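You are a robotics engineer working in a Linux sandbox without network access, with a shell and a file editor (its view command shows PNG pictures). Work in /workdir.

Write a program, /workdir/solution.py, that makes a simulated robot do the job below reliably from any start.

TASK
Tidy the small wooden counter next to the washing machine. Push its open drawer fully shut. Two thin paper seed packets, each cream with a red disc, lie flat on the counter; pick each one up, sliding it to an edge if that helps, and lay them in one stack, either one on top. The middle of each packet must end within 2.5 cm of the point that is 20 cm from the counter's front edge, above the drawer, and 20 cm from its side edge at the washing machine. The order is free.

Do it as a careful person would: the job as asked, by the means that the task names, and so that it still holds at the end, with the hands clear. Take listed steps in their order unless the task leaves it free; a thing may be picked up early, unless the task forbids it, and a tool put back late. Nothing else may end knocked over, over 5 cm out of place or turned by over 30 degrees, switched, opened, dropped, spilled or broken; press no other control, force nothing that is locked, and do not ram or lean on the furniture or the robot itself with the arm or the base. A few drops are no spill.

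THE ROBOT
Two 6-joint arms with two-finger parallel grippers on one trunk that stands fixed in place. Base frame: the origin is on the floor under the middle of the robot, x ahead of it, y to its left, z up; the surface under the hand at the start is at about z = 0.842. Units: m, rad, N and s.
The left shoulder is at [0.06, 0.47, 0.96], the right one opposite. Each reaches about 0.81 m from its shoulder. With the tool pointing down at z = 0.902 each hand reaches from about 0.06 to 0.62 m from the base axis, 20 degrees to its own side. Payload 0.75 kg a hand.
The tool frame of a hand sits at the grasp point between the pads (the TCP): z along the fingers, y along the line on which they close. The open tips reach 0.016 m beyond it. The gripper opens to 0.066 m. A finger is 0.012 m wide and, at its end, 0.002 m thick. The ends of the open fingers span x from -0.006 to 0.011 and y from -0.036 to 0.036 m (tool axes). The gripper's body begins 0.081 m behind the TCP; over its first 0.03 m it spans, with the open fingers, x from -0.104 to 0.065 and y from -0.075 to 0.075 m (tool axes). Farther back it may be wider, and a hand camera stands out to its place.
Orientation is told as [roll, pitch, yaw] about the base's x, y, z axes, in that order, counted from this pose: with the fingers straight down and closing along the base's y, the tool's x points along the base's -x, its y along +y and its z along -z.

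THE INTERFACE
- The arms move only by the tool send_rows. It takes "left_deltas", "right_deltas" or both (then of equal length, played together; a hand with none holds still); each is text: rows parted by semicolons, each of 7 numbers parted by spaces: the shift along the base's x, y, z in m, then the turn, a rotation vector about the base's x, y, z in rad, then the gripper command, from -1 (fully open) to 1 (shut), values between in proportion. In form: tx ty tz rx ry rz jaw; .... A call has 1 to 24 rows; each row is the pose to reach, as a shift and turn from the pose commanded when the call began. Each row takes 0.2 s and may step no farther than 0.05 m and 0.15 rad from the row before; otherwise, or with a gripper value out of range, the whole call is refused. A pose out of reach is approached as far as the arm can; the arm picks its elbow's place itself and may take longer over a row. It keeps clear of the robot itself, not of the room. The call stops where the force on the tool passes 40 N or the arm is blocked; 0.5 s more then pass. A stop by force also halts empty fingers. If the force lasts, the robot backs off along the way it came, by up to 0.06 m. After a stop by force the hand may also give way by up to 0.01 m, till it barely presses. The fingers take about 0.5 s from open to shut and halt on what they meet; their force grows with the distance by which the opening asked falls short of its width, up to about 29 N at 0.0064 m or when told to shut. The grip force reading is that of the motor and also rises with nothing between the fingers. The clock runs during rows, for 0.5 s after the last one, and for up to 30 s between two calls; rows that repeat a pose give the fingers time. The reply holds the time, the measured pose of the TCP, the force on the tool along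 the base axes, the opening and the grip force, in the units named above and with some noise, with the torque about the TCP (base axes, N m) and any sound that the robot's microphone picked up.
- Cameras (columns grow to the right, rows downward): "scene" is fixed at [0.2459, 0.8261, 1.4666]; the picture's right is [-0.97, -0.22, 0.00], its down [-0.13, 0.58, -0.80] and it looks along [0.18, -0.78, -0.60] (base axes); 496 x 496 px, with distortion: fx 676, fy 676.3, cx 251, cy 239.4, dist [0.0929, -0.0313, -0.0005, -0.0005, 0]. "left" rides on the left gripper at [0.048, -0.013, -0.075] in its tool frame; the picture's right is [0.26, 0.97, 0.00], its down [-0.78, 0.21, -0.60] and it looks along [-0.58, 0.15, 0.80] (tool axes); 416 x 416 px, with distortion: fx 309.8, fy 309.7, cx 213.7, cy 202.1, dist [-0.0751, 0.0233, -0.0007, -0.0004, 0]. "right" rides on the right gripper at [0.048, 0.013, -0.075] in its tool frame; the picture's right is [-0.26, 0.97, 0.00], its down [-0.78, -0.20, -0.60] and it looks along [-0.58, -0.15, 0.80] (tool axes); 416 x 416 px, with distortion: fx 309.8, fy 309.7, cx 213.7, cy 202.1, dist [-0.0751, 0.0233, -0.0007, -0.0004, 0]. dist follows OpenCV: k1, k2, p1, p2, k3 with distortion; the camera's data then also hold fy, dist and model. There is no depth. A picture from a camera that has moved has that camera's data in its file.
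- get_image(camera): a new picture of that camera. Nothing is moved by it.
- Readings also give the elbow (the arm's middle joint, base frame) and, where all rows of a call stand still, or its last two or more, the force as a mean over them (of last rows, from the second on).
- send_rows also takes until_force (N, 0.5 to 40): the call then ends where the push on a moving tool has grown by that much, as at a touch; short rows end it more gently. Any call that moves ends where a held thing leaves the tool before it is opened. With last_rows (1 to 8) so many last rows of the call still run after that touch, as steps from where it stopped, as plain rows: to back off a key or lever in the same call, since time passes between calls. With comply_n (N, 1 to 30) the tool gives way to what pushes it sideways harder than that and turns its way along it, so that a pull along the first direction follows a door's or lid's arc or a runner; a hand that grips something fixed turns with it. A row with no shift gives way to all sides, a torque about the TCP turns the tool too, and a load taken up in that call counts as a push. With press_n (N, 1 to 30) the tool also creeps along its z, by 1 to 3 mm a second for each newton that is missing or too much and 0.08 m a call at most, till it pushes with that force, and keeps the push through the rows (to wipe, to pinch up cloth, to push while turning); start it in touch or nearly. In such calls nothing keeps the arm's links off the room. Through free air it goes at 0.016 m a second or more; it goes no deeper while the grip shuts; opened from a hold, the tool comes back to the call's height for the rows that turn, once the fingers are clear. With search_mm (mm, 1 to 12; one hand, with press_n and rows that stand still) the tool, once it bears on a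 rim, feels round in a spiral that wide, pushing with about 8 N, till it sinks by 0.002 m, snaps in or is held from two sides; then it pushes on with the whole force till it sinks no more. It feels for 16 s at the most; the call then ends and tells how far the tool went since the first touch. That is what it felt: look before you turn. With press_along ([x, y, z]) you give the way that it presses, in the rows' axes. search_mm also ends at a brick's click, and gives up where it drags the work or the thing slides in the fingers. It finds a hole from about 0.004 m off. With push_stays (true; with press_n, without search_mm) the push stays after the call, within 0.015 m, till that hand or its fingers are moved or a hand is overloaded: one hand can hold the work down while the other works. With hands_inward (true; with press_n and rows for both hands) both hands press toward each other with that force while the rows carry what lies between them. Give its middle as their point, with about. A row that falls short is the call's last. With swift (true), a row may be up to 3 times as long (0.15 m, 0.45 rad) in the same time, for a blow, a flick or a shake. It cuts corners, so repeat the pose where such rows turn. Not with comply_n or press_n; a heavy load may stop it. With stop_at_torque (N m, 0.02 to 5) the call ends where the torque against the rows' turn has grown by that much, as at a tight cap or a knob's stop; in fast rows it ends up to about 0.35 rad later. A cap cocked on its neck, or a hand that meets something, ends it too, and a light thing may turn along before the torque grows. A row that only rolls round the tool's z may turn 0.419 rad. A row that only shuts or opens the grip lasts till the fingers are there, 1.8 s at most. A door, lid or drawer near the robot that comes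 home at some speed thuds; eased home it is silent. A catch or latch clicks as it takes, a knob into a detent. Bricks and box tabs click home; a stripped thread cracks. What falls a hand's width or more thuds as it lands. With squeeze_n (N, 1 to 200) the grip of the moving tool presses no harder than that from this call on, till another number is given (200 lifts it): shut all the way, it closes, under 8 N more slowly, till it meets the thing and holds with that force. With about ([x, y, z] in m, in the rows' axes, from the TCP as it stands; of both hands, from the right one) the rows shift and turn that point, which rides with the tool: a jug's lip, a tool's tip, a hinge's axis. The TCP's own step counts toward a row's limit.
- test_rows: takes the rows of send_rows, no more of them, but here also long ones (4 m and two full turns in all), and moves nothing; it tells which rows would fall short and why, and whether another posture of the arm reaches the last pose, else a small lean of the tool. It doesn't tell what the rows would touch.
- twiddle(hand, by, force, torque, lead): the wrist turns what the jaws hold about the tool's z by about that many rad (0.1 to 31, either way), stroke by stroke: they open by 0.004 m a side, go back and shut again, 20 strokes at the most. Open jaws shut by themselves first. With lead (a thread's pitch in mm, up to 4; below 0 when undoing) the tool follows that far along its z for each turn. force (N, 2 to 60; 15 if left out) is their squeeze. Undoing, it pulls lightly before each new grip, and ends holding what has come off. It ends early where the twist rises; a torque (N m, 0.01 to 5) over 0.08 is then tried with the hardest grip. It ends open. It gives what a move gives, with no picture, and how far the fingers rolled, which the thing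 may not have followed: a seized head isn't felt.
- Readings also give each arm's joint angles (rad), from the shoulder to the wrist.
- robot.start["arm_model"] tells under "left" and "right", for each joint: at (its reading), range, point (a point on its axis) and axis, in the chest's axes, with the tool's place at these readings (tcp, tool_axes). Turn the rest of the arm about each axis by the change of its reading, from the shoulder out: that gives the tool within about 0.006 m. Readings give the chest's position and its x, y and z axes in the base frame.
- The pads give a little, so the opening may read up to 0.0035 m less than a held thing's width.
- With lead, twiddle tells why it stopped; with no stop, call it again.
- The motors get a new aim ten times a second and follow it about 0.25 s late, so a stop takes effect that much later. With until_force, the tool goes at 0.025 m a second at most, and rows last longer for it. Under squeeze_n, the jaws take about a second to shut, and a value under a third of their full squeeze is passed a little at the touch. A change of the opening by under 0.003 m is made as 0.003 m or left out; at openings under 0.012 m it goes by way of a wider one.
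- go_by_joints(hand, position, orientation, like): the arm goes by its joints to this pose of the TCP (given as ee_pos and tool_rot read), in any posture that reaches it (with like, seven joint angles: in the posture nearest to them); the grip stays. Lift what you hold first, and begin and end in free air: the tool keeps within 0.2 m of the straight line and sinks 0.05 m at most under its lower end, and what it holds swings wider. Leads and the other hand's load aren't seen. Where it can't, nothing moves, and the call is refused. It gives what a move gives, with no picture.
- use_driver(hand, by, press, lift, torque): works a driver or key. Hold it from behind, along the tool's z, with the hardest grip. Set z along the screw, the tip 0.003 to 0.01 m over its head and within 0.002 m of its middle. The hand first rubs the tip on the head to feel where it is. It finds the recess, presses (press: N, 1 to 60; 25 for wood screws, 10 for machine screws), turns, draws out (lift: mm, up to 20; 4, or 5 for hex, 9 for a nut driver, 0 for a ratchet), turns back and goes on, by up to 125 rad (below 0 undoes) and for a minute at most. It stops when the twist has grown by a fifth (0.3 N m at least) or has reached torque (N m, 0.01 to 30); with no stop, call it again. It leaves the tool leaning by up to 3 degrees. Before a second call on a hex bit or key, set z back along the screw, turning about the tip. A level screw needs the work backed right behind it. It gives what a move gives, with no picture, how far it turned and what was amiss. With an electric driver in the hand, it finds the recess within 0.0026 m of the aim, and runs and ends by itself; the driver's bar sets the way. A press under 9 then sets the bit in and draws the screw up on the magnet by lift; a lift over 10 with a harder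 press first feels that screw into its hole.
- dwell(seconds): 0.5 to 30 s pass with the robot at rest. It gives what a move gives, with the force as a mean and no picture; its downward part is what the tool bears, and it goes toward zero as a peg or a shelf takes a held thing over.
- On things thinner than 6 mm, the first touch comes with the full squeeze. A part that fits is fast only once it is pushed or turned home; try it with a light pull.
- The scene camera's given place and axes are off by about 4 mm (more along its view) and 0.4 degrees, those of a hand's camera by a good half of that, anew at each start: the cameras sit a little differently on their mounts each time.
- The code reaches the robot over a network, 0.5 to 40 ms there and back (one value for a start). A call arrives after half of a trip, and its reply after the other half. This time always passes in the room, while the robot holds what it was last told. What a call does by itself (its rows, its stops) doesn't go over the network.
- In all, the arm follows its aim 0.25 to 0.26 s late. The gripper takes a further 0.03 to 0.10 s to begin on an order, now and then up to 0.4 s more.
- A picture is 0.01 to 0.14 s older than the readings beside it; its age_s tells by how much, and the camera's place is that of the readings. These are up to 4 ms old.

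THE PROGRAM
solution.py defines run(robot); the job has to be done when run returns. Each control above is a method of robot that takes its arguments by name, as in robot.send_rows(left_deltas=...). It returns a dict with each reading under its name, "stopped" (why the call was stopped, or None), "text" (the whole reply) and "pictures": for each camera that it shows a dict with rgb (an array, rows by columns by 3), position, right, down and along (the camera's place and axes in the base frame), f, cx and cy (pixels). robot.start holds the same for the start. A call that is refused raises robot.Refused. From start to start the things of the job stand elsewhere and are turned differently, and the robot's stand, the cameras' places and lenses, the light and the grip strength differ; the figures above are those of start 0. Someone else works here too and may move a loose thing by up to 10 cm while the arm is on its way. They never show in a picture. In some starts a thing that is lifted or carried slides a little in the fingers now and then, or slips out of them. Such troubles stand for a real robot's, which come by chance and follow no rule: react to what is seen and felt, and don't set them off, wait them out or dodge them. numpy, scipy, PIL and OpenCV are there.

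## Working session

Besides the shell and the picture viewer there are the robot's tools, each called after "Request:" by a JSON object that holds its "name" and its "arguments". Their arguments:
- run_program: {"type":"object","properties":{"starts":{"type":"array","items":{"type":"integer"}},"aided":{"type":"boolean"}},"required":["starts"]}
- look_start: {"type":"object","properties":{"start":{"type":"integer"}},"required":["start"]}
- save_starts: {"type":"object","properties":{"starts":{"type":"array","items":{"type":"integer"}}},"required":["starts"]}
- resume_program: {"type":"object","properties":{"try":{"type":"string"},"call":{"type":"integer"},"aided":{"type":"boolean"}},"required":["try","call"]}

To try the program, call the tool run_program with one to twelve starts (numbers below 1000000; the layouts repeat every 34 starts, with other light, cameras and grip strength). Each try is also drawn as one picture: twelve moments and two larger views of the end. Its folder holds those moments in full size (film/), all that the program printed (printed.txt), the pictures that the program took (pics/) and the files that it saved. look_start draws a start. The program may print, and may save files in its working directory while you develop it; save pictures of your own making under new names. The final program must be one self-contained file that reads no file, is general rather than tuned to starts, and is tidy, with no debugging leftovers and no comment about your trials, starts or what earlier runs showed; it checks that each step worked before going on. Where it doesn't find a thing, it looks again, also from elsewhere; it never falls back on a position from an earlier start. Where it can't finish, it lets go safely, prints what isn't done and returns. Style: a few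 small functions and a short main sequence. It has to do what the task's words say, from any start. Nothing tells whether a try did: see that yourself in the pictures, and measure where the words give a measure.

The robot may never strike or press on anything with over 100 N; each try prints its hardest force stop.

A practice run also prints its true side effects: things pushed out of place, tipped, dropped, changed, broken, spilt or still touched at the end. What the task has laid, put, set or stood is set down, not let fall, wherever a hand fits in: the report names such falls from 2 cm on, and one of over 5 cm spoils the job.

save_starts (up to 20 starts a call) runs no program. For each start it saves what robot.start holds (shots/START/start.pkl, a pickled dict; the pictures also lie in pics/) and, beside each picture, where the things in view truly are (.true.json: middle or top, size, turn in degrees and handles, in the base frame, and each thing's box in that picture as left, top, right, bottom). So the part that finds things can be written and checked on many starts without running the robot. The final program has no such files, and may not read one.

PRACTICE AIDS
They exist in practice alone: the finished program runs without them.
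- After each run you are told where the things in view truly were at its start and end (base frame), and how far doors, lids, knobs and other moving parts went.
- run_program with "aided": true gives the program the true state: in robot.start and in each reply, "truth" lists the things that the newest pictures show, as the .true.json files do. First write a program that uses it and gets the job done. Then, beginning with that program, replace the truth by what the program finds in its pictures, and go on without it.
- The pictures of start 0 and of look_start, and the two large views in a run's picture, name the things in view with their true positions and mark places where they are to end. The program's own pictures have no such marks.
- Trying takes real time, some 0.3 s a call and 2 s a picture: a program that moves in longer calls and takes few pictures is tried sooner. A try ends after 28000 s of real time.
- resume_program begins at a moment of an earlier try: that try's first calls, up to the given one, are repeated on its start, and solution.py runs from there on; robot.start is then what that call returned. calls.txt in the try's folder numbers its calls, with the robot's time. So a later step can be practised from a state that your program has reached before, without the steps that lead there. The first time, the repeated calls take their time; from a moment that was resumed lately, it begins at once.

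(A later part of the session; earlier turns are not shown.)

Request:
{"name": "run_program", "arguments": {"starts": [839598,853575,867552,881529,895506,909483,923460,937437,951414,965391,979368]}}

```text
start 839598: the program ran to its end; ended at 147 s after 75 calls; force stops 1, the hardest at 40 N; side effects: none; picture: runs/043_start839598/film.png
truly, at the start (base frame, m): soap cupboard drawer middle [0.47, 0.03, 0.735], slid to 0.12 (shut 0.0, open 0.336); seed packet middle [0.53, 0.28, 0.856], its own corners [[0.575, 0.249, 0.855], [0.575, 0.309, 0.855], [0.486, 0.311, 0.855], [0.485, 0.251, 0.855]], 100% lying open; folding top top [0.65, 0.03, 0.855], turned -90.0 degrees; seed packet middle [0.52, 0.041, 0.855], its own corners [[0.563, 0.008, 0.855], [0.567, 0.068, 0.855], [0.477, 0.074, 0.855], [0.473, 0.014, 0.855]], 100% lying open; second peg jaw middle [0.551, -0.054, 0.869], turned to -0.0 degrees (shut 0.0, open 9.0); laundry soap bar middle [0.37, -0.105, 0.724], turned -86.0 degrees; seventh peg jaw middle [0.59, -0.086, 0.869], turned to -0.0 degrees (shut 0.0, open 9.0); third peg jaw middle [0.583, -0.033, 0.869], turned to -0.0 degrees (shut 0.0, open 9.0); wooden clothes peg middle [0.589, -0.088, 0.862], turned 57.0 degrees; blue clothes peg middle [0.583, -0.035, 0.862], turned 79.0 degrees; laundry soap bar middle [0.371, -0.009, 0.724], turned -94.0 degrees; fifth peg jaw middle [0.63, -0.107, 0.869], turned to -0.0 degrees (shut 0.0, open 9.0); sixth peg jaw middle [0.625, -0.046, 0.869], turned to -0.0 degrees (shut 0.0, open 9.0); peg basket middle [0.63, -0.066, 0.88], turned -87.0 degrees; yellow clothes peg middle [0.632, -0.108, 0.862], turned 164.0 degrees; red clothes peg middle [0.625, -0.048, 0.862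], turned 104.0 degrees
truly, at the end (base frame, m): soap cupboard drawer middle [0.59, 0.03, 0.735], slid to -0.0 (shut 0.0, open 0.336); seed packet middle [0.618, 0.173, 0.856], its own corners [[0.664, 0.145, 0.855], [0.662, 0.204, 0.855], [0.572, 0.202, 0.855], [0.574, 0.142, 0.855]], 100% lying open; folding top top [0.65, 0.03, 0.855], turned -90.0 degrees; seed packet middle [0.617, 0.175, 0.856], its own corners [[0.663, 0.147, 0.856], [0.661, 0.207, 0.855], [0.571, 0.204, 0.855], [0.573, 0.144, 0.855]], 100% lying open; second peg jaw middle [0.55, -0.055, 0.869], turned to -0.0 degrees (shut 0.0, open 9.0); seventh peg jaw middle [0.59, -0.087, 0.869], turned to -0.0 degrees (shut 0.0, open 9.0); wooden clothes peg middle [0.589, -0.088, 0.862], turned 57.0 degrees; third peg jaw middle [0.583, -0.033, 0.869], turned to -0.0 degrees (shut 0.0, open 9.0); blue clothes peg middle [0.583, -0.035, 0.862], turned 79.0 degrees; fifth peg jaw middle [0.63, -0.108, 0.869], turned to -0.0 degrees (shut 0.0, open 9.0); yellow clothes peg middle [0.632, -0.108, 0.862], turned 164.0 degrees; peg basket middle [0.63, -0.066, 0.88], turned -87.0 degrees; sixth peg jaw middle [0.625, -0.047, 0.869], turned to -0.0 degrees (shut 0.0, open 9.0); red clothes peg middle [0.625, -0.049, 0.862], turned 104.0 degrees
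truly, parts that move: soap cupboard drawer slides from 0 (shut) to 336 (open) mm: 120 at the start, -0 to 120 on the way, -0 at the end; second peg jaw turns from 0 (shut) to 9 (open) degrees: -0 at the start, -0 to -0 on the way, -0 at the end; seventh peg jaw turns from 0 (shut) to 9 (open) degrees: -0 at the start, -0 to -0 on the way, -0 at the end; third peg jaw turns from 0 (shut) to 9 (open) degrees: -0 at the start, -0 to -0 on the way, -0 at the end; fifth peg jaw turns from 0 (shut) to 9 (open) degrees: -0 at the start, -0 to -0 on the way, -0 at the end; sixth peg jaw turns from 0 (shut) to 9 (open) degrees: -0 at the start, -0 to -0 on the way, -0 at the end; washing machine start button slides from 0 (shut) to 2 (open) mm: -0 at the start, -0 to -0 on the way, -0 at the end; washing machine power button slides from 0 (shut) to 2 (open) mm: -0 at the start, -0 to -0 on the way, -0 at the end
Done: the drawer is shut and the seed packets lie stacked at the goal.

start 853575: the program ran to its end; ended at 160 s after 83 calls; force stops 1, the hardest at 57 N; side effects: none; picture: runs/043_start853575/film.png
truly, at the start (base frame, m): soap cupboard drawer middle [0.52, 0.03, 0.735], slid to 0.12 (shut 0.0, open 0.336); seed packet middle [0.58, 0.28, 0.856], its own corners [[0.625, 0.249, 0.855], [0.626, 0.309, 0.855], [0.536, 0.311, 0.855], [0.535, 0.251, 0.855]], 100% lying open; folding top top [0.7, 0.03, 0.855], turned -90.0 degrees; seed packet middle [0.57, 0.04, 0.856], its own corners [[0.613, 0.008, 0.855], [0.617, 0.067, 0.855], [0.527, 0.072, 0.855], [0.523, 0.013, 0.855]], 100% lying open; laundry soap bar middle [0.42, -0.105, 0.724], turned -86.0 degrees; laundry soap bar middle [0.421, -0.009, 0.724], turned -94.0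 degrees; laundry soap bar middle [0.419, 0.087, 0.724], turned -86.0 degrees; laundry soap bar middle [0.421, 0.183, 0.724], turned -88.0 degrees; laundry soap bar middle [0.421, 0.281, 0.724], turned -88.0 degrees; washing machine start button middle [0.384, 0.445, 0.76], slid to -0.0 (shut 0.0, open 0.002)
truly, at the end (base frame, m): soap cupboard drawer middle [0.64, 0.03, 0.735], slid to -0.0 (shut 0.0, open 0.336); seed packet middle [0.669, 0.172, 0.856], its own corners [[0.714, 0.143, 0.855], [0.713, 0.202, 0.855], [0.623, 0.201, 0.855], [0.624, 0.141, 0.855]], 100% lying open; folding top top [0.7, 0.03, 0.855], turned -90.0 degrees; seed packet middle [0.668, 0.176, 0.856], its own corners [[0.714, 0.148, 0.856], [0.711, 0.208, 0.855], [0.621, 0.204, 0.855], [0.624, 0.144, 0.856]], 100% lying open
truly, parts that move: soap cupboard drawer slides from 0 (shut) to 336 (open) mm: 120 at the start, -0 to 120 on the way, -0 at the end; washing machine start button slides from 0 (shut) to 2 (open) mm: -0 at the start, -0 to -0 on the way, -0 at the end; washing machine power button slides from 0 (shut) to 2 (open) mm: -0 at the start, -0 to -0 on the way, -0 at the end; soap cupboard left door turns from 0 (shut) to 92 (open) degrees: 0 at the start, 0 to 0 on the way, 0 at the end; third peg jaw turns from 0 (shut) to 9 (open) degrees: -0 at the start, -0 to -0 on the way, -0 at the end; second peg jaw turns from 0 (shut) to 9 (open) degrees: -0 at the start, -0 to -0 on the way, -0 at the end; sixth peg jaw turns from 0 (shut) to 9 (open) degrees: -0 at the start, -0 to -0 on the way, -0 at the end; ninth peg jaw turns from 0 (shut) to 9 (open) degrees: -0 at the start, -0 to -0 on the way, -0 at the end
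Done: the drawer is shut and the seed packets lie stacked at the goal.

start 867552: the program ran to its end; ended at 158 s after 83 calls; force stops 1, the hardest at 40 N; side effects: none; picture: runs/043_start867552/film.png
truly, at the start (base frame, m): soap cupboard drawer middle [0.52, 0.03, 0.735], slid to 0.12 (shut 0.0, open 0.336); seed packet middle [0.58, 0.28, 0.856], its own corners [[0.625, 0.249, 0.855], [0.626, 0.309, 0.855], [0.536, 0.311, 0.855], [0.535, 0.251, 0.855]], 100% lying open; folding top top [0.7, 0.03, 0.855], turned -90.0 degrees; seed packet middle [0.57, 0.04, 0.856], its own corners [[0.613, 0.008, 0.855], [0.617, 0.067, 0.855], [0.527, 0.072, 0.855], [0.523, 0.013, 0.855]], 100% lying open; laundry soap bar middle [0.421, 0.183, 0.724], turned -88.0 degrees; laundry soap bar middle [0.421, 0.281, 0.724], turned -88.0 degrees; laundry soap bar middle [0.419, 0.087, 0.724], turned -86.0 degrees; laundry soap bar middle [0.42, -0.105, 0.724], turned -86.0 degrees; laundry soap bar middle [0.421, -0.009, 0.724], turned -94.0 degrees; washing machine start button middle [0.384, 0.445, 0.76], slid to -0.0 (shut 0.0, open 0.002); second peg jaw middle [0.745, -0.168, 0.869], turned to -0.0 degrees (shut 0.0, open 9.0)
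truly, at the end (base frame, m): soap cupboard drawer middle [0.64, 0.03, 0.735], slid to 0.0 (shut 0.0, open 0.336); seed packet middle [0.662, 0.173, 0.856], its own corners [[0.708, 0.145, 0.855], [0.706, 0.205, 0.855], [0.617, 0.202, 0.855], [0.618, 0.142, 0.855]], 100% lying open; folding top top [0.7, 0.03, 0.855], turned -90.0 degrees; seed packet middle [0.667, 0.174, 0.856], its own corners [[0.712, 0.144, 0.855], [0.712, 0.204, 0.855], [0.622, 0.204, 0.855], [0.622, 0.144, 0.856]], 100% lying open; washing machine start button middle [0.384, 0.445, 0.76], slid to -0.0 (shut 0.0, open 0.002)
truly, parts that move: soap cupboard drawer slides from 0 (shut) to 336 (open) mm: 120 at the start, 0 to 120 on the way, 0 at the end; washing machine start button slides from 0 (shut) to 2 (open) mm: -0 at the start, -0 to -0 on the way, -0 at the end; second peg jaw turns from 0 (shut) to 9 (open) degrees: -0 at the start, -0 to -0 on the way, -0 at the end; soap cupboard left door turns from 0 (shut) to 92 (open) degrees: 0 at the start, 0 to 0 on the way, 0 at the end; third peg jaw turns from 0 (shut) to 9 (open) degrees: -0 at the start, -0 to -0 on the way, -0 at the end; sixth peg jaw turns from 0 (shut) to 9 (open) degrees: -0 at the start, -0 to -0 on the way, -0 at the end; ninth peg jaw turns from 0 (shut) to 9 (open) degrees: -0 at the start, -0 to -0 on the way, -0 at the end; seventh peg jaw turns from 0 (shut) to 9 (open) degrees: -0 at the start, -0 to -0 on the way, -0 at the end
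Done: the drawer is shut and the seed packets lie stacked at the goal.

start 881529: the program ran to its end; ended at 154 s after 82 calls; force stops 1, the hardest at 40 N; side effects: none; picture: runs/043_start881529/film.png
truly, at the start (base frame, m): soap cupboard drawer middle [0.47, -0.02, 0.735], slid to 0.12 (shut 0.0, open 0.336); seed packet middle [0.53, 0.23, 0.856], its own corners [[0.575, 0.199, 0.855], [0.576, 0.259, 0.855], [0.486, 0.261, 0.855], [0.485, 0.201, 0.855]], 100% lying open; folding top top [0.65, -0.02, 0.855], turned -90.0 degrees; seed packet middle [0.518, -0.01, 0.855], its own corners [[0.561, -0.042, 0.855], [0.564, 0.018, 0.855], [0.474, 0.023, 0.855], [0.471, -0.037, 0.855]], 100% lying open; second peg jaw middle [0.551, -0.106, 0.869], turned to -0.0 degrees (shut 0.0, open 9.0); laundry soap bar middle [0.37, -0.155, 0.724], turned -86.0 degrees; third peg jaw middle [0.583, -0.085, 0.869], turned to -0.0 degrees (shut 0.0, open 9.0); seventh peg jaw middle [0.59, -0.138, 0.869], turned to -0.0 degrees (shut 0.0, open 9.0); blue clothes peg middle [0.583, -0.087, 0.862], turned 79.0 degrees; wooden clothes peg middle [0.589, -0.14, 0.862], turned 57.0 degrees; laundry soap bar middle [0.371, -0.059, 0.724], turned -94.0 degrees; laundry soap bar middle [0.371, 0.231, 0.724], turned -88.0 degrees; laundry soap bar middle [0.371, 0.133, 0.724], turned -88.0 degrees; sixth peg jaw middle [0.625, -0.098, 0.869], turned to -0.0 degrees (shut 0.0, open 9.0); red clothes peg middle [0.625, -0.101, 0.862], turned 104.0 degrees; fifth peg jaw middle [0.63, -0.159, 0.869], turned to -0.0 degrees (shut 0.0, open 9.0)
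truly, at the end (base frame, m): soap cupboard drawer middle [0.59, -0.02, 0.735], slid to -0.0 (shut 0.0, open 0.336); seed packet middle [0.623, 0.123, 0.856], its own corners [[0.666, 0.09, 0.855], [0.669, 0.15, 0.855], [0.579, 0.155, 0.855], [0.576, 0.096, 0.855]], 100% lying open; folding top top [0.65, -0.02, 0.855], turned -90.0 degrees; seed packet middle [0.625, 0.13, 0.856], its own corners [[0.669, 0.099, 0.856], [0.67, 0.159, 0.855], [0.58, 0.161, 0.855], [0.579, 0.101, 0.856]], 100% lying open; second peg jaw middle [0.551, -0.105, 0.869], turned to -0.0 degrees (shut 0.0, open 9.0); seventh peg jaw middle [0.591, -0.137, 0.869], turned to -0.0 degrees (shut 0.0, open 9.0); third peg jaw middle [0.584, -0.084, 0.869], turned to -0.0 degrees (shut 0.0, open 9.0); blue clothes peg middle [0.583, -0.086, 0.862], turned 78.0 degrees; fifth peg jaw middle [0.63, -0.159, 0.869], turned to -0.0 degrees (shut 0.0, open 9.0); yellow clothes peg middle [0.632, -0.159, 0.862], turned 163.0 degrees; sixth peg jaw middle [0.625, -0.098, 0.869], turned to -0.0 degrees (shut 0.0, open 9.0); peg basket middle [0.63, -0.117, 0.88], turned -87.0 degrees; red clothes peg middle [0.626, -0.1, 0.862], turned 104.0 degrees; ninth peg jaw middle [0.643, -0.095, 0.869], turned to -0.0 degrees (shut 0.0, open 9.0); wooden clothes peg middle [0.643, -0.093, 0.862], turned -78.0 degrees
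truly, parts that move: soap cupboard drawer slides from 0 (shut) to 336 (open) mm: 120 at the start, -0 to 120 on the way, -0 at the end; second peg jaw turns from 0 (shut) to 9 (open) degrees: -0 at the start, -0 to -0 on the way, -0 at the end; third peg jaw turns from 0 (shut) to 9 (open) degrees: -0 at the start, -0 to -0 on the way, -0 at the end; seventh peg jaw turns from 0 (shut) to 9 (open) degrees: -0 at the start, -0 to -0 on the way, -0 at the end; sixth peg jaw turns from 0 (shut) to 9 (open) degrees: -0 at the start, -0 to -0 on the way, -0 at the end; fifth peg jaw turns from 0 (shut) to 9 (open) degrees: -0 at the start, -0 to -0 on the way, -0 at the end; washing machine start button slides from 0 (shut) to 2 (open) mm: -0 at the start, -0 to -0 on the way, -0 at the end; ninth peg jaw turns from 0 (shut) to 9 (open) degrees: -0 at the start, -0 to -0 on the way, -0 at the end
Done: the drawer is shut and the seed packets lie stacked at the goal.

start 895506: the program ran to its end; ended at 164 s after 87 calls; force stops 1, the hardest at 40 N; side effects: none; picture: runs/043_start895506/film.png
truly, at the start (base frame, m): soap cupboard drawer middle [0.47, -0.02, 0.735], slid to 0.12 (shut 0.0, open 0.336); seed packet middle [0.53, 0.23, 0.856], its own corners [[0.575, 0.199, 0.855], [0.576, 0.259, 0.855], [0.486, 0.261, 0.855], [0.485, 0.201, 0.855]], 100% lying open; folding top top [0.65, -0.02, 0.855], turned -90.0 degrees; seed packet middle [0.52, -0.01, 0.856], its own corners [[0.563, -0.042, 0.855], [0.567, 0.017, 0.855], [0.477, 0.022, 0.855], [0.473, -0.037, 0.855]], 100% lying open; second peg jaw middle [0.484, -0.218, 0.869], turned to -0.0 degrees (shut 0.0, open 9.0); wooden clothes peg middle [0.484, -0.216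, 0.862], turned -110.0 degrees; third peg jaw middle [0.516, -0.197, 0.869], turned to -0.0 degrees (shut 0.0, open 9.0); blue clothes peg middle [0.516, -0.199, 0.862], turned 79.0 degrees; laundry soap bar middle [0.371, 0.133, 0.724], turned -88.0 degrees; seventh peg jaw middle [0.523, -0.25, 0.869], turned to -0.0 degrees (shut 0.0, open 9.0); wooden clothes peg middle [0.522, -0.252, 0.862], turned 57.0 degrees; sixth peg jaw middle [0.558, -0.21, 0.869], turned to -0.0 degrees (shut 0.0, open 9.0); laundry soap bar middle [0.371, 0.231, 0.724], turned -88.0 degrees; red clothes peg middle [0.558, -0.213, 0.862], turned 104.0 degrees; laundry soap bar middle [0.369, 0.037, 0.724], turned -86.0 degrees; ninth peg jaw middle [0.575, -0.207, 0.869], turned to -0.0 degrees (shut 0.0, open 9.0)
truly, at the end (base frame, m): soap cupboard drawer middle [0.59, -0.02, 0.735], slid to 0.0 (shut 0.0, open 0.336); seed packet middle [0.621, 0.115, 0.856], its own corners [[0.667, 0.086, 0.855], [0.666, 0.146, 0.855], [0.576, 0.145, 0.855], [0.577, 0.085, 0.855]], 100% lying open; folding top top [0.65, -0.02, 0.855], turned -90.0 degrees; seed packet middle [0.622, 0.104, 0.856], its own corners [[0.667, 0.074, 0.855], [0.667, 0.134, 0.856], [0.577, 0.133, 0.856], [0.577, 0.073, 0.855]], 100% lying open; second peg jaw middle [0.484, -0.218, 0.869], turned to -0.0 degrees (shut 0.0, open 9.0); wooden clothes peg middle [0.484, -0.216, 0.862], turned -110.0 degrees; third peg jaw middle [0.516, -0.197, 0.869], turned to -0.0 degrees (shut 0.0, open 9.0); seventh peg jaw middle [0.523, -0.25, 0.869], turned to -0.0 degrees (shut 0.0, open 9.0); sixth peg jaw middle [0.558, -0.21, 0.869], turned to -0.0 degrees (shut 0.0, open 9.0); red clothes peg middle [0.558, -0.213, 0.862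], turned 104.0 degrees; peg basket middle [0.563, -0.23, 0.88], turned -87.0 degrees; fifth peg jaw middle [0.563, -0.271, 0.869], turned to -0.0 degrees (shut 0.0, open 9.0); yellow clothes peg middle [0.565, -0.272, 0.862], turned 164.0 degrees; ninth peg jaw middle [0.575, -0.207, 0.869], turned to -0.0 degrees (shut 0.0, open 9.0); wooden clothes peg middle [0.575, -0.205, 0.862], turned -77.0 degrees; first peg jaw middle [0.608, -0.247, 0.869], turned to -0.0 degrees (shut 0.0, open 9.0)
truly, parts that move: soap cupboard drawer slides from 0 (shut) to 336 (open) mm: 120 at the start, -0 to 120 on the way, 0 at the end; second peg jaw turns from 0 (shut) to 9 (open) degrees: -0 at the start, -0 to -0 on the way, -0 at the end; third peg jaw turns from 0 (shut) to 9 (open) degrees: -0 at the start, -0 to -0 on the way, -0 at the end; seventh peg jaw turns from 0 (shut) to 9 (open) degrees: -0 at the start, -0 to -0 on the way, -0 at the end; sixth peg jaw turns from 0 (shut) to 9 (open) degrees: -0 at the start, -0 to -0 on the way, -0 at the end; ninth peg jaw turns from 0 (shut) to 9 (open) degrees: -0 at the start, -0 to -0 on the way, -0 at the end; washing machine start button slides from 0 (shut) to 2 (open) mm: -0 at the start, -0 to -0 on the way, -0 at the end; fifth peg jaw turns from 0 (shut) to 9 (open) degrees: -0 at the start, -0 to -0 on the way, -0 at the end
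Done: the drawer is shut and the seed packets lie stacked at the goal.

start 909483: the program ran to its end; ended at 151 s after 75 calls; force stops 1, the hardest at 49 N; side effects: none; picture: runs/043_start909483/film.png
truly, at the start (base frame, m): soap cupboard drawer middle [0.52, -0.02, 0.735], slid to 0.12 (shut 0.0, open 0.336); seed packet middle [0.58, 0.23, 0.856], its own corners [[0.625, 0.199, 0.855], [0.625, 0.259, 0.855], [0.536, 0.261, 0.855], [0.535, 0.201, 0.855]], 100% lying open; folding top top [0.7, -0.02, 0.855], turned -90.0 degrees; seed packet middle [0.57, -0.01, 0.856], its own corners [[0.613, -0.042, 0.855], [0.617, 0.017, 0.855], [0.527, 0.023, 0.855], [0.523, -0.037, 0.855]], 100% lying open; laundry soap bar middle [0.421, -0.059, 0.724], turned -94.0 degrees; laundry soap bar middle [0.42, -0.155, 0.724], turned -86.0 degrees; laundry soap bar middle [0.419, 0.037, 0.724], turned -86.0 degrees; laundry soap bar middle [0.421, 0.133, 0.724], turned -87.0 degrees; second peg jaw middle [0.679, -0.218, 0.869], turned to -0.0 degrees (shut 0.0, open 9.0); wooden clothes peg middle [0.679, -0.216, 0.862], turned -110.0 degrees; laundry soap bar middle [0.421, 0.231, 0.724], turned -88.0 degrees; third peg jaw middle [0.711, -0.197, 0.869], turned to -0.0 degrees (shut 0.0, open 9.0); blue clothes peg middle [0.711, -0.199, 0.862], turned 79.0 degrees; washing machine start button middle [0.384, 0.395, 0.76], slid to -0.0 (shut 0.0, open 0.002); seventh peg jaw middle [0.718, -0.25, 0.869], turned to -0.0 degrees (shut 0.0, open 9.0); wooden clothes peg middle [0.717, -0.252, 0.862], turned 57.0 degrees
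truly, at the end (base frame, m): soap cupboard drawer middle [0.64, -0.02, 0.735], slid to -0.0 (shut 0.0, open 0.336); seed packet middle [0.673, 0.119, 0.856], its own corners [[0.719, 0.091, 0.855], [0.716, 0.151, 0.855], [0.626, 0.147, 0.855], [0.629, 0.087, 0.855]], 100% lying open; folding top top [0.7, -0.02, 0.855], turned -90.0 degrees; seed packet middle [0.668, 0.122, 0.856], its own corners [[0.712, 0.09, 0.855], [0.714, 0.15, 0.855], [0.624, 0.153, 0.855], [0.622, 0.093, 0.855]], 100% lying open; washing machine start button middle [0.384, 0.395, 0.76], slid to -0.0 (shut 0.0, open 0.002); washing machine power button middle [0.384, 0.5, 0.76], slid to -0.0 (shut 0.0, open 0.002)
truly, parts that move: soap cupboard drawer slides from 0 (shut) to 336 (open) mm: 120 at the start, -0 to 120 on the way, -0 at the end; second peg jaw turns from 0 (shut) to 9 (open) degrees: -0 at the start, -0 to -0 on the way, -0 at the end; third peg jaw turns from 0 (shut) to 9 (open) degrees: -0 at the start, -0 to -0 on the way, -0 at the end; washing machine start button slides from 0 (shut) to 2 (open) mm: -0 at the start, -0 to -0 on the way, -0 at the end; seventh peg jaw turns from 0 (shut) to 9 (open) degrees: -0 at the start, -0 to -0 on the way, -0 at the end; washing machine power button slides from 0 (shut) to 2 (open) mm: -0 at the start, -0 to -0 on the way, -0 at the end; soap cupboard left door turns from 0 (shut) to 92 (open) degrees: 0 at the start, 0 to 0 on the way, 0 at the end; sixth peg jaw turns from 0 (shut) to 9 (open) degrees: -0 at the start, -0 to -0 on the way, -0 at the end
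Done: the drawer is shut and the seed packets lie stacked at the goal.

start 923460: the program ran to its end; ended at 157 s after 82 calls; force stops 1, the hardest at 40 N; side effects: none; picture: runs/043_start923460/film.png
truly, at the start (base frame, m): soap cupboard drawer middle [0.47, -0.02, 0.735], slid to 0.12 (shut 0.0, open 0.336); seed packet middle [0.53, 0.23, 0.856], its own corners [[0.575, 0.199, 0.855], [0.576, 0.259, 0.855], [0.486, 0.261, 0.855], [0.485, 0.201, 0.855]], 100% lying open; folding top top [0.65, -0.02, 0.855], turned -90.0 degrees; seed packet middle [0.52, -0.01, 0.856], its own corners [[0.563, -0.042, 0.855], [0.567, 0.017, 0.855], [0.477, 0.022, 0.855], [0.473, -0.037, 0.855]], 100% lying open; laundry soap bar middle [0.371, -0.059, 0.724], turned -94.0 degrees; laundry soap bar middle [0.37, -0.155, 0.724], turned -86.0 degrees; second peg jaw middle [0.593, -0.218, 0.869], turned to -0.0 degrees (shut 0.0, open 9.0); laundry soap bar middle [0.369, 0.037, 0.724], turned -86.0 degrees; third peg jaw middle [0.625, -0.197, 0.869], turned to -0.0 degrees (shut 0.0, open 9.0); blue clothes peg middle [0.625, -0.199, 0.862], turned 79.0 degrees; seventh peg jaw middle [0.632, -0.25, 0.869], turned to -0.0 degrees (shut 0.0, open 9.0); wooden clothes peg middle [0.631, -0.252, 0.862], turned 57.0 degrees; laundry soap bar middle [0.371, 0.133, 0.724], turned -88.0 degrees; sixth peg jaw middle [0.667, -0.21, 0.869], turned to -0.0 degrees (shut 0.0, open 9.0); red clothes peg middle [0.667, -0.213, 0.862], turned 104.0 degrees; laundry soap bar middle [0.371, 0.231, 0.724], turned -88.0 degrees
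truly, at the end (base frame, m): soap cupboard drawer middle [0.59, -0.02, 0.735], slid to -0.0 (shut 0.0, open 0.336); seed packet middle [0.624, 0.122, 0.856], its own corners [[0.672, 0.097, 0.855], [0.666, 0.157, 0.855], [0.576, 0.148, 0.855], [0.582, 0.088, 0.855]], 100% lying open; folding top top [0.65, -0.02, 0.855], turned -90.0 degrees; seed packet middle [0.619, 0.122, 0.856], its own corners [[0.665, 0.093, 0.855], [0.664, 0.153, 0.856], [0.574, 0.151, 0.855], [0.575, 0.091, 0.855]], 100% lying open; washing machine start button middle [0.334, 0.395, 0.76], slid to -0.0 (shut 0.0, open 0.002); second peg jaw middle [0.593, -0.218, 0.869], turned to -0.0 degrees (shut 0.0, open 9.0); washing machine power button middle [0.334, 0.5, 0.76], slid to -0.0 (shut 0.0, open 0.002); third peg jaw middle [0.625, -0.197, 0.869], turned to -0.0 degrees (shut 0.0, open 9.0); seventh peg jaw middle [0.632, -0.25, 0.869], turned to -0.0 degrees (shut 0.0, open 9.0); wooden clothes peg middle [0.631, -0.252, 0.862], turned 57.0 degrees; sixth peg jaw middle [0.667, -0.21, 0.869], turned to -0.0 degrees (shut 0.0, open 9.0)
truly, parts that move: soap cupboard drawer slides from 0 (shut) to 336 (open) mm: 120 at the start, -0 to 120 on the way, -0 at the end; second peg jaw turns from 0 (shut) to 9 (open) degrees: -0 at the start, -0 to -0 on the way, -0 at the end; third peg jaw turns from 0 (shut) to 9 (open) degrees: -0 at the start, -0 to -0 on the way, -0 at the end; seventh peg jaw turns from 0 (shut) to 9 (open) degrees: -0 at the start, -0 to -0 on the way, -0 at the end; sixth peg jaw turns from 0 (shut) to 9 (open) degrees: -0 at the start, -0 to -0 on the way, -0 at the end; washing machine start button slides from 0 (shut) to 2 (open) mm: -0 at the start, -0 to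 -0 on the way, -0 at the end; washing machine power button slides from 0 (shut) to 2 (open) mm: -0 at the start, -0 to -0 on the way, -0 at the end; soap cupboard left door turns from 0 (shut) to 92 (open) degrees: 0 at the start, 0 to 0 on the way, 0 at the end
Done: the drawer is shut and the seed packets lie stacked at the goal.

start 937437: the program ran to its end; ended at 152 s after 76 calls; force stops 1, the hardest at 40 N; side effects: none; picture: runs/043_start937437/film.png
truly, at the start (base frame, m): soap cupboard drawer middle [0.47, -0.02, 0.735], slid to 0.12 (shut 0.0, open 0.336); seed packet middle [0.53, 0.23, 0.856], its own corners [[0.575, 0.199, 0.855], [0.576, 0.259, 0.855], [0.486, 0.261, 0.855], [0.485, 0.201, 0.855]], 100% lying open; folding top top [0.65, -0.02, 0.855], turned -90.0 degrees; seed packet middle [0.52, -0.01, 0.856], its own corners [[0.563, -0.042, 0.855], [0.567, 0.017, 0.855], [0.477, 0.022, 0.855], [0.473, -0.037, 0.855]], 100% lying open; laundry soap bar middle [0.371, 0.231, 0.724], turned -88.0 degrees; laundry soap bar middle [0.371, 0.133, 0.724], turned -88.0 degrees; washing machine start button middle [0.334, 0.395, 0.76], slid to -0.0 (shut 0.0, open 0.002); laundry soap bar middle [0.369, 0.037, 0.724], turned -86.0 degrees; laundry soap bar middle [0.371, -0.059, 0.724], turned -94.0 degrees; laundry soap bar middle [0.37, -0.155, 0.724], turned -86.0 degrees; second peg jaw middle [0.627, -0.218, 0.869], turned to -0.0 degrees (shut 0.0, open 9.0)
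truly, at the end (base frame, m): soap cupboard drawer middle [0.59, -0.02, 0.735], slid to -0.0 (shut 0.0, open 0.336); seed packet middle [0.619, 0.12, 0.856], its own corners [[0.665, 0.092, 0.855], [0.663, 0.152, 0.855], [0.573, 0.149, 0.855], [0.575, 0.089, 0.855]], 100% lying open; folding top top [0.65, -0.02, 0.855], turned -90.0 degrees; seed packet middle [0.618, 0.118, 0.856], its own corners [[0.664, 0.09, 0.855], [0.662, 0.15, 0.856], [0.572, 0.147, 0.856], [0.574, 0.087, 0.856]], 100% lying open; second peg jaw middle [0.627, -0.218, 0.869], turned to -0.0 degrees (shut 0.0, open 9.0); third peg jaw middle [0.659, -0.197, 0.869], turned to -0.0 degrees (shut 0.0, open 9.0); blue clothes peg middle [0.659, -0.199, 0.862], turned 79.0 degrees
truly, parts that move: soap cupboard drawer slides from 0 (shut) to 336 (open) mm: 120 at the start, -0 to 120 on the way, -0 at the end; washing machine start button slides from 0 (shut) to 2 (open) mm: -0 at the start, -0 to -0 on the way, -0 at the end; second peg jaw turns from 0 (shut) to 9 (open) degrees: -0 at the start, -0 to -0 on the way, -0 at the end; third peg jaw turns from 0 (shut) to 9 (open) degrees: -0 at the start, -0 to -0 on the way, -0 at the end; soap cupboard left door turns from 0 (shut) to 92 (open) degrees: 0 at the start, 0 to 0 on the way, 0 at the end; sixth peg jaw turns from 0 (shut) to 9 (open) degrees: -0 at the start, -0 to -0 on the way, -0 at the end; ninth peg jaw turns from 0 (shut) to 9 (open) degrees: -0 at the start, -0 to -0 on the way, -0 at the end; seventh peg jaw turns from 0 (shut) to 9 (open) degrees: -0 at the start, -0 to -0 on the way, -0 at the end
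Done: the drawer is shut and the seed packets lie stacked at the goal.

start 951414: the program ran to its end; ended at 155 s after 82 calls; force stops 1, the hardest at 40 N; side effects: none; picture: runs/043_start951414/film.png
truly, at the start (base frame, m): soap cupboard drawer middle [0.47, -0.02, 0.735], slid to 0.12 (shut 0.0, open 0.336); seed packet middle [0.53, 0.23, 0.856], its own corners [[0.575, 0.199, 0.855], [0.576, 0.259, 0.855], [0.486, 0.261, 0.855], [0.485, 0.201, 0.855]], 100% lying open; folding top top [0.65, -0.02, 0.855], turned -90.0 degrees; seed packet middle [0.52, -0.01, 0.856], its own corners [[0.563, -0.042, 0.855], [0.567, 0.017, 0.855], [0.477, 0.022, 0.855], [0.473, -0.037, 0.855]], 100% lying open; second peg jaw middle [0.551, -0.184, 0.869], turned to -0.0 degrees (shut 0.0, open 9.0); wooden clothes peg middle [0.551, -0.182, 0.862], turned -110.0 degrees; laundry soap bar middle [0.37, -0.155, 0.724], turned -86.0 degrees; third peg jaw middle [0.583, -0.163, 0.869], turned to -0.0 degrees (shut 0.0, open 9.0); laundry soap bar middle [0.371, -0.059, 0.724], turned -94.0 degrees; blue clothes peg middle [0.583, -0.165, 0.862], turned 79.0 degrees; seventh peg jaw middle [0.59, -0.216, 0.869], turned to -0.0 degrees (shut 0.0, open 9.0); wooden clothes peg middle [0.589, -0.218, 0.862], turned 57.0 degrees; sixth peg jaw middle [0.625, -0.176, 0.869], turned to -0.0 degrees (shut 0.0, open 9.0); laundry soap bar middle [0.369, 0.037, 0.724], turned -86.0 degrees; red clothes peg middle [0.625, -0.179, 0.862], turned 104.0 degrees; peg basket middle [0.63, -0.196, 0.88], turned -87.0 degrees
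truly, at the end (base frame, m): soap cupboard drawer middle [0.59, -0.02, 0.735], slid to -0.0 (shut 0.0, open 0.336); seed packet middle [0.624, 0.117, 0.856], its own corners [[0.671, 0.091, 0.855], [0.667, 0.15, 0.855], [0.577, 0.144, 0.855], [0.581, 0.084, 0.855]], 100% lying open; folding top top [0.65, -0.02, 0.855], turned -90.0 degrees; seed packet middle [0.618, 0.119, 0.856], its own corners [[0.663, 0.089, 0.855], [0.663, 0.149, 0.856], [0.573, 0.149, 0.855], [0.573, 0.089, 0.855]], 100% lying open; second peg jaw middle [0.551, -0.184, 0.869], turned to -0.0 degrees (shut 0.0, open 9.0); wooden clothes peg middle [0.551, -0.182, 0.862], turned -110.0 degrees; third peg jaw middle [0.583, -0.163, 0.869], turned to -0.0 degrees (shut 0.0, open 9.0); blue clothes peg middle [0.583, -0.165, 0.862], turned 79.0 degrees; seventh peg jaw middle [0.59, -0.216, 0.869], turned to -0.0 degrees (shut 0.0, open 9.0); wooden clothes peg middle [0.589, -0.218, 0.862], turned 57.0 degrees; sixth peg jaw middle [0.625, -0.176, 0.869], turned to -0.0 degrees (shut 0.0, open 9.0); peg basket middle [0.63, -0.196, 0.88], turned -87.0 degrees; fifth peg jaw middle [0.63, -0.237, 0.869], turned to -0.0 degrees (shut 0.0, open 9.0); yellow clothes peg middle [0.632, -0.238, 0.862], turned 164.0 degrees; ninth peg jaw middle [0.642, -0.173, 0.869], turned to -0.0 degrees (shut 0.0, open 9.0)
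truly, parts that move: soap cupboard drawer slides from 0 (shut) to 336 (open) mm: 120 at the start, -0 to 120 on the way, -0 at the end; second peg jaw turns from 0 (shut) to 9 (open) degrees: -0 at the start, -0 to -0 on the way, -0 at the end; third peg jaw turns from 0 (shut) to 9 (open) degrees: -0 at the start, -0 to -0 on the way, -0 at the end; seventh peg jaw turns from 0 (shut) to 9 (open) degrees: -0 at the start, -0 to -0 on the way, -0 at the end; sixth peg jaw turns from 0 (shut) to 9 (open) degrees: -0 at the start, -0 to -0 on the way, -0 at the end; washing machine start button slides from 0 (shut) to 2 (open) mm: -0 at the start, -0 to -0 on the way, -0 at the end; ninth peg jaw turns from 0 (shut) to 9 (open) degrees: -0 at the start, -0 to -0 on the way, -0 at the end; fourth peg jaw turns from 0 (shut) to 9 (open) degrees: -0 at the start, -0 to -0 on the way, -0 at the end
Done: the drawer is shut and the seed packets lie stacked at the goal.

start 965391: the program ran to its end; ended at 156 s after 80 calls; force stops 1, the hardest at 40 N; side effects: none; picture: runs/043_start965391/film.png
truly, at the start (base frame, m): soap cupboard drawer middle [0.47, -0.02, 0.735], slid to 0.12 (shut 0.0, open 0.336); seed packet middle [0.53, 0.23, 0.856], its own corners [[0.575, 0.199, 0.855], [0.576, 0.259, 0.855], [0.486, 0.261, 0.855], [0.485, 0.201, 0.855]], 100% lying open; folding top top [0.65, -0.02, 0.855], turned -90.0 degrees; seed packet middle [0.52, -0.01, 0.856], its own corners [[0.563, -0.042, 0.855], [0.567, 0.017, 0.855], [0.477, 0.022, 0.855], [0.473, -0.037, 0.855]], 100% lying open; second peg jaw middle [0.551, -0.151, 0.869], turned to -0.0 degrees (shut 0.0, open 9.0); wooden clothes peg middle [0.551, -0.149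, 0.862], turned -110.0 degrees; third peg jaw middle [0.583, -0.13, 0.869], turned to -0.0 degrees (shut 0.0, open 9.0); blue clothes peg middle [0.583, -0.132, 0.862], turned 79.0 degrees; seventh peg jaw middle [0.59, -0.183, 0.869], turned to -0.0 degrees (shut 0.0, open 9.0); wooden clothes peg middle [0.589, -0.185, 0.862], turned 57.0 degrees; laundry soap bar middle [0.371, -0.059, 0.724], turned -94.0 degrees; laundry soap bar middle [0.37, -0.155, 0.724], turned -86.0 degrees; laundry soap bar middle [0.371, 0.133, 0.724], turned -88.0 degrees; sixth peg jaw middle [0.625, -0.143, 0.869], turned to -0.0 degrees (shut 0.0, open 9.0); red clothes peg middle [0.625, -0.146, 0.862], turned 104.0 degrees; laundry soap bar middle [0.369, 0.037, 0.724], turned -86.0 degrees
truly, at the end (base frame, m): soap cupboard drawer middle [0.59, -0.02, 0.735], slid to 0.0 (shut 0.0, open 0.336); seed packet middle [0.629, 0.127, 0.856], its own corners [[0.67, 0.092, 0.855], [0.678, 0.151, 0.855], [0.588, 0.162, 0.855], [0.581, 0.103, 0.855]], 100% lying open; folding top top [0.65, -0.02, 0.855], turned -90.0 degrees; seed packet middle [0.619, 0.125, 0.856], its own corners [[0.664, 0.094, 0.856], [0.664, 0.154, 0.856], [0.574, 0.156, 0.855], [0.574, 0.096, 0.855]], 100% lying open; second peg jaw middle [0.551, -0.151, 0.869], turned to -0.0 degrees (shut 0.0, open 9.0); wooden clothes peg middle [0.551, -0.149, 0.862], turned -110.0 degrees; seventh peg jaw middle [0.59, -0.183, 0.869], turned to -0.0 degrees (shut 0.0, open 9.0); third peg jaw middle [0.583, -0.13, 0.869], turned to -0.0 degrees (shut 0.0, open 9.0); wooden clothes peg middle [0.589, -0.185, 0.862], turned 57.0 degrees; blue clothes peg middle [0.583, -0.132, 0.862], turned 79.0 degrees; sixth peg jaw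 middle [0.625, -0.143, 0.869], turned to -0.0 degrees (shut 0.0, open 9.0); fifth peg jaw middle [0.63, -0.204, 0.869], turned to -0.0 degrees (shut 0.0, open 9.0); yellow clothes peg middle [0.632, -0.205, 0.862], turned 164.0 degrees; peg basket middle [0.63, -0.163, 0.88], turned -87.0 degrees; ninth peg jaw middle [0.642, -0.14, 0.869], turned to -0.0 degrees (shut 0.0, open 9.0)
truly, parts that move: soap cupboard drawer slides from 0 (shut) to 336 (open) mm: 120 at the start, 0 to 120 on the way, 0 at the end; second peg jaw turns from 0 (shut) to 9 (open) degrees: -0 at the start, -0 to -0 on the way, -0 at the end; third peg jaw turns from 0 (shut) to 9 (open) degrees: -0 at the start, -0 to -0 on the way, -0 at the end; seventh peg jaw turns from 0 (shut) to 9 (open) degrees: -0 at the start, -0 to -0 on the way, -0 at the end; sixth peg jaw turns from 0 (shut) to 9 (open) degrees: -0 at the start, -0 to -0 on the way, -0 at the end; washing machine start button slides from 0 (shut) to 2 (open) mm: -0 at the start, -0 to -0 on the way, -0 at the end; fifth peg jaw turns from 0 (shut) to 9 (open) degrees: -0 at the start, -0 to -0 on the way, -0 at the end; ninth peg jaw turns from 0 (shut) to 9 (open) degrees: -0 at the start, -0 to -0 on the way, -0 at the end
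Done: the drawer is shut and the seed packets lie stacked at the goal.

start 979368: the program ran to its end; ended at 172 s after 88 calls; force stops 1, the hardest at 40 N; side effects: none; picture: runs/043_start979368/film.png
truly, at the start (base frame, m): soap cupboard drawer middle [0.52, -0.02, 0.735], slid to 0.12 (shut 0.0, open 0.336); seed packet middle [0.58, 0.23, 0.856], its own corners [[0.625, 0.199, 0.855], [0.626, 0.259, 0.855], [0.536, 0.261, 0.855], [0.535, 0.201, 0.855]], 100% lying open; folding top top [0.7, -0.02, 0.855], turned -90.0 degrees; seed packet middle [0.57, -0.01, 0.856], its own corners [[0.613, -0.042, 0.855], [0.617, 0.017, 0.855], [0.527, 0.022, 0.855], [0.523, -0.037, 0.855]], 100% lying open; laundry soap bar middle [0.42, -0.155, 0.724], turned -86.0 degrees; laundry soap bar middle [0.421, -0.059, 0.724], turned -94.0 degrees; second peg jaw middle [0.691, -0.218, 0.869], turned to -0.0 degrees (shut 0.0, open 9.0); wooden clothes peg middle [0.691, -0.216, 0.862], turned -110.0 degrees; laundry soap bar middle [0.419, 0.037, 0.724], turned -86.0 degrees; third peg jaw middle [0.723, -0.197, 0.869], turned to -0.0 degrees (shut 0.0, open 9.0); blue clothes peg middle [0.723, -0.199, 0.862], turned 79.0 degrees; seventh peg jaw middle [0.73, -0.25, 0.869], turned to -0.0 degrees (shut 0.0, open 9.0); wooden clothes peg middle [0.729, -0.252, 0.862], turned 57.0 degrees; laundry soap bar middle [0.421, 0.133, 0.724], turned -88.0 degrees; laundry soap bar middle [0.421, 0.231, 0.724], turned -88.0 degrees; sixth peg jaw middle [0.765, -0.21, 0.869], turned to -0.0 degrees (shut 0.0, open 9.0)
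truly, at the end (base frame, m): soap cupboard drawer middle [0.64, -0.02, 0.735], slid to -0.0 (shut 0.0, open 0.336); seed packet middle [0.663, 0.121, 0.856], its own corners [[0.708, 0.092, 0.855], [0.708, 0.152, 0.855], [0.618, 0.151, 0.855], [0.618, 0.091, 0.855]], 100% lying open; folding top top [0.7, -0.02, 0.855], turned -90.0 degrees; seed packet middle [0.663, 0.125, 0.856], its own corners [[0.708, 0.096, 0.856], [0.707, 0.155, 0.855], [0.617, 0.155, 0.855], [0.618, 0.095, 0.856]], 100% lying open; washing machine start button middle [0.384, 0.395, 0.76], slid to -0.0 (shut 0.0, open 0.002); washing machine power button middle [0.384, 0.5, 0.76], slid to -0.0 (shut 0.0, open 0.002)
truly, parts that move: soap cupboard drawer slides from 0 (shut) to 336 (open) mm: 120 at the start, -0 to 120 on the way, -0 at the end; second peg jaw turns from 0 (shut) to 9 (open) degrees: -0 at the start, -0 to -0 on the way, -0 at the end; third peg jaw turns from 0 (shut) to 9 (open) degrees: -0 at the start, -0 to -0 on the way, -0 at the end; seventh peg jaw turns from 0 (shut) to 9 (open) degrees: -0 at the start, -0 to -0 on the way, -0 at the end; sixth peg jaw turns from 0 (shut) to 9 (open) degrees: -0 at the start, -0 to -0 on the way, -0 at the end; washing machine start button slides from 0 (shut) to 2 (open) mm: -0 at the start, -0 to -0 on the way, -0 at the end; washing machine power button slides from 0 (shut) to 2 (open) mm: -0 at the start, -0 to -0 on the way, -0 at the end; soap cupboard left door turns from 0 (shut) to 92 (open) degrees: 0 at the start, 0 to 0 on the way, 0 at the end
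Done: the drawer is shut and the seed packets lie stacked at the goal.
```

View /workdir/runs/043_start895506/film.png

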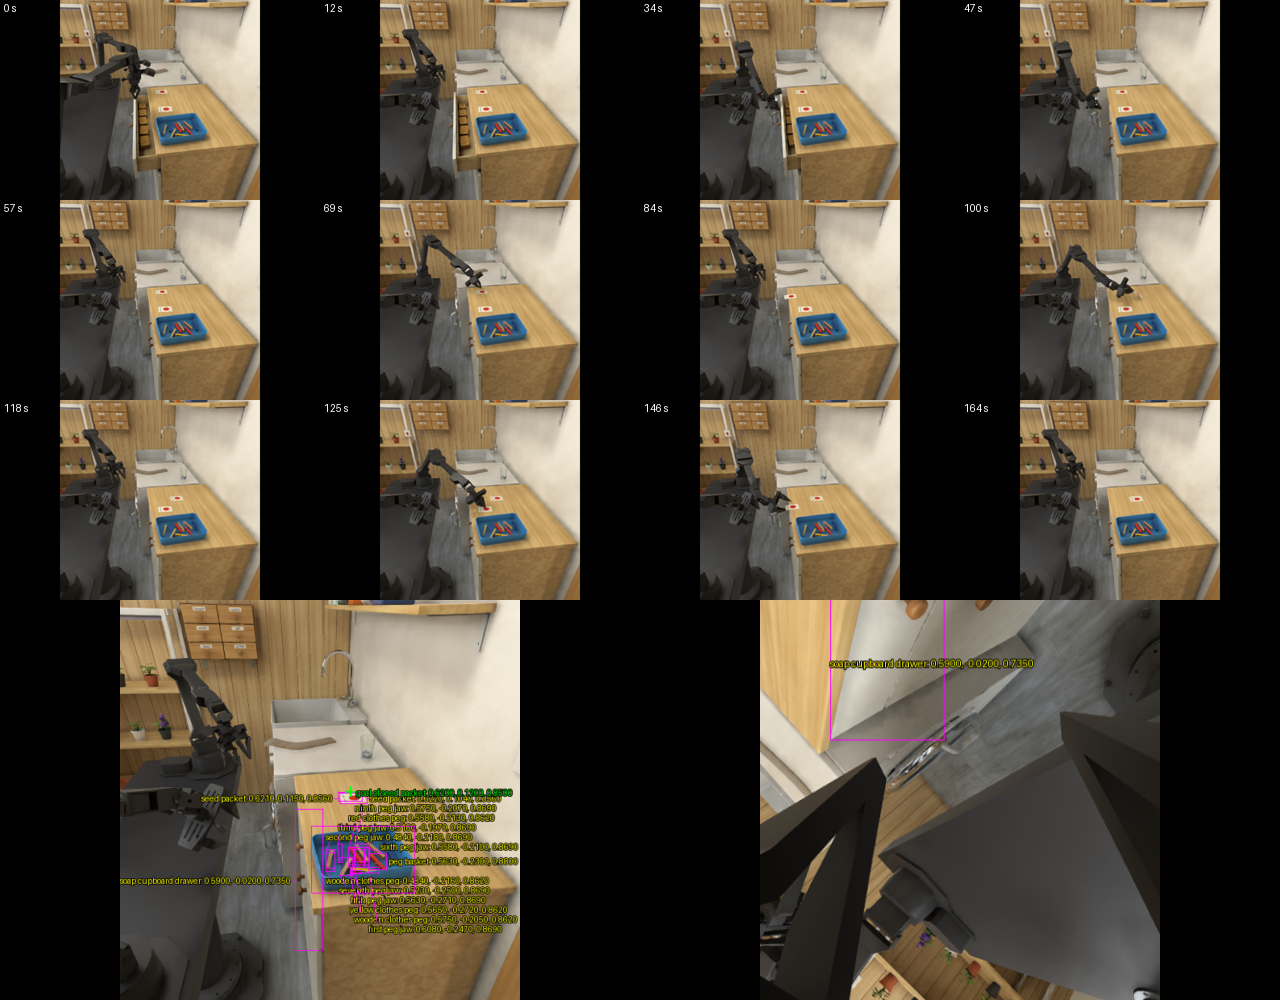

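View /workdir/runs/043_start881529/film.png

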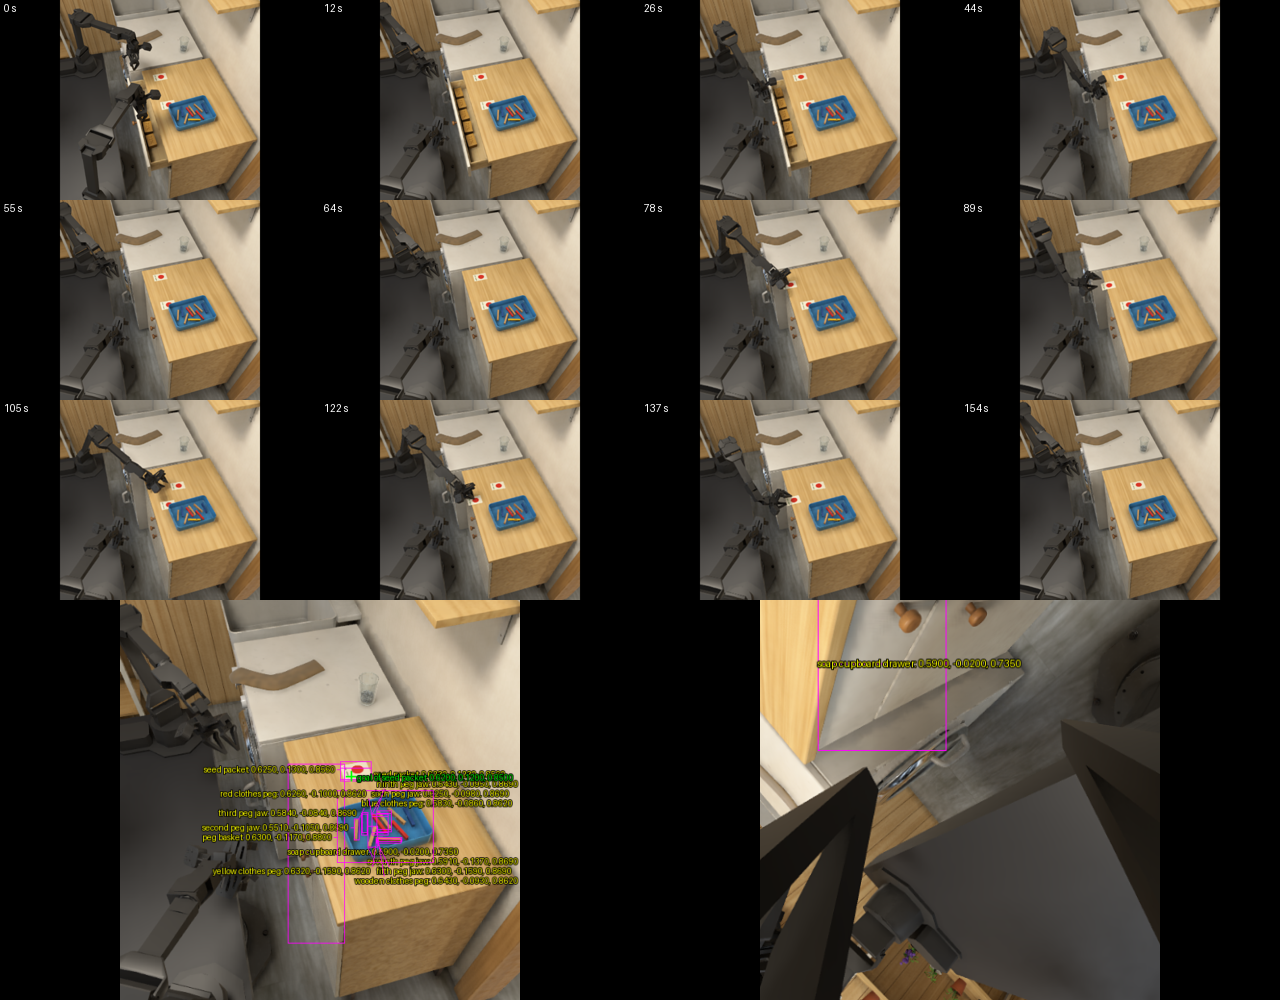

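```bash
cd /workdir && cmp solution.py dev/final_v5.py && cmp solution.py runs/043_start979368/solution.py && echo same; grep -nE "truth|open\(|pickle|imwrite|\.save|json|sleep" solution.py; grep -n "print(" solution.py; cat runs/04[123]_start*/printed.txt | sort | uniq -c
```

```text
same
625:        print("Done: the drawer is shut and the seed packets lie stacked at the goal.")
627:        print(f"Not done: {undone} ({trouble}).")
     34 Done: the drawer is shut and the seed packets lie stacked at the goal.
```

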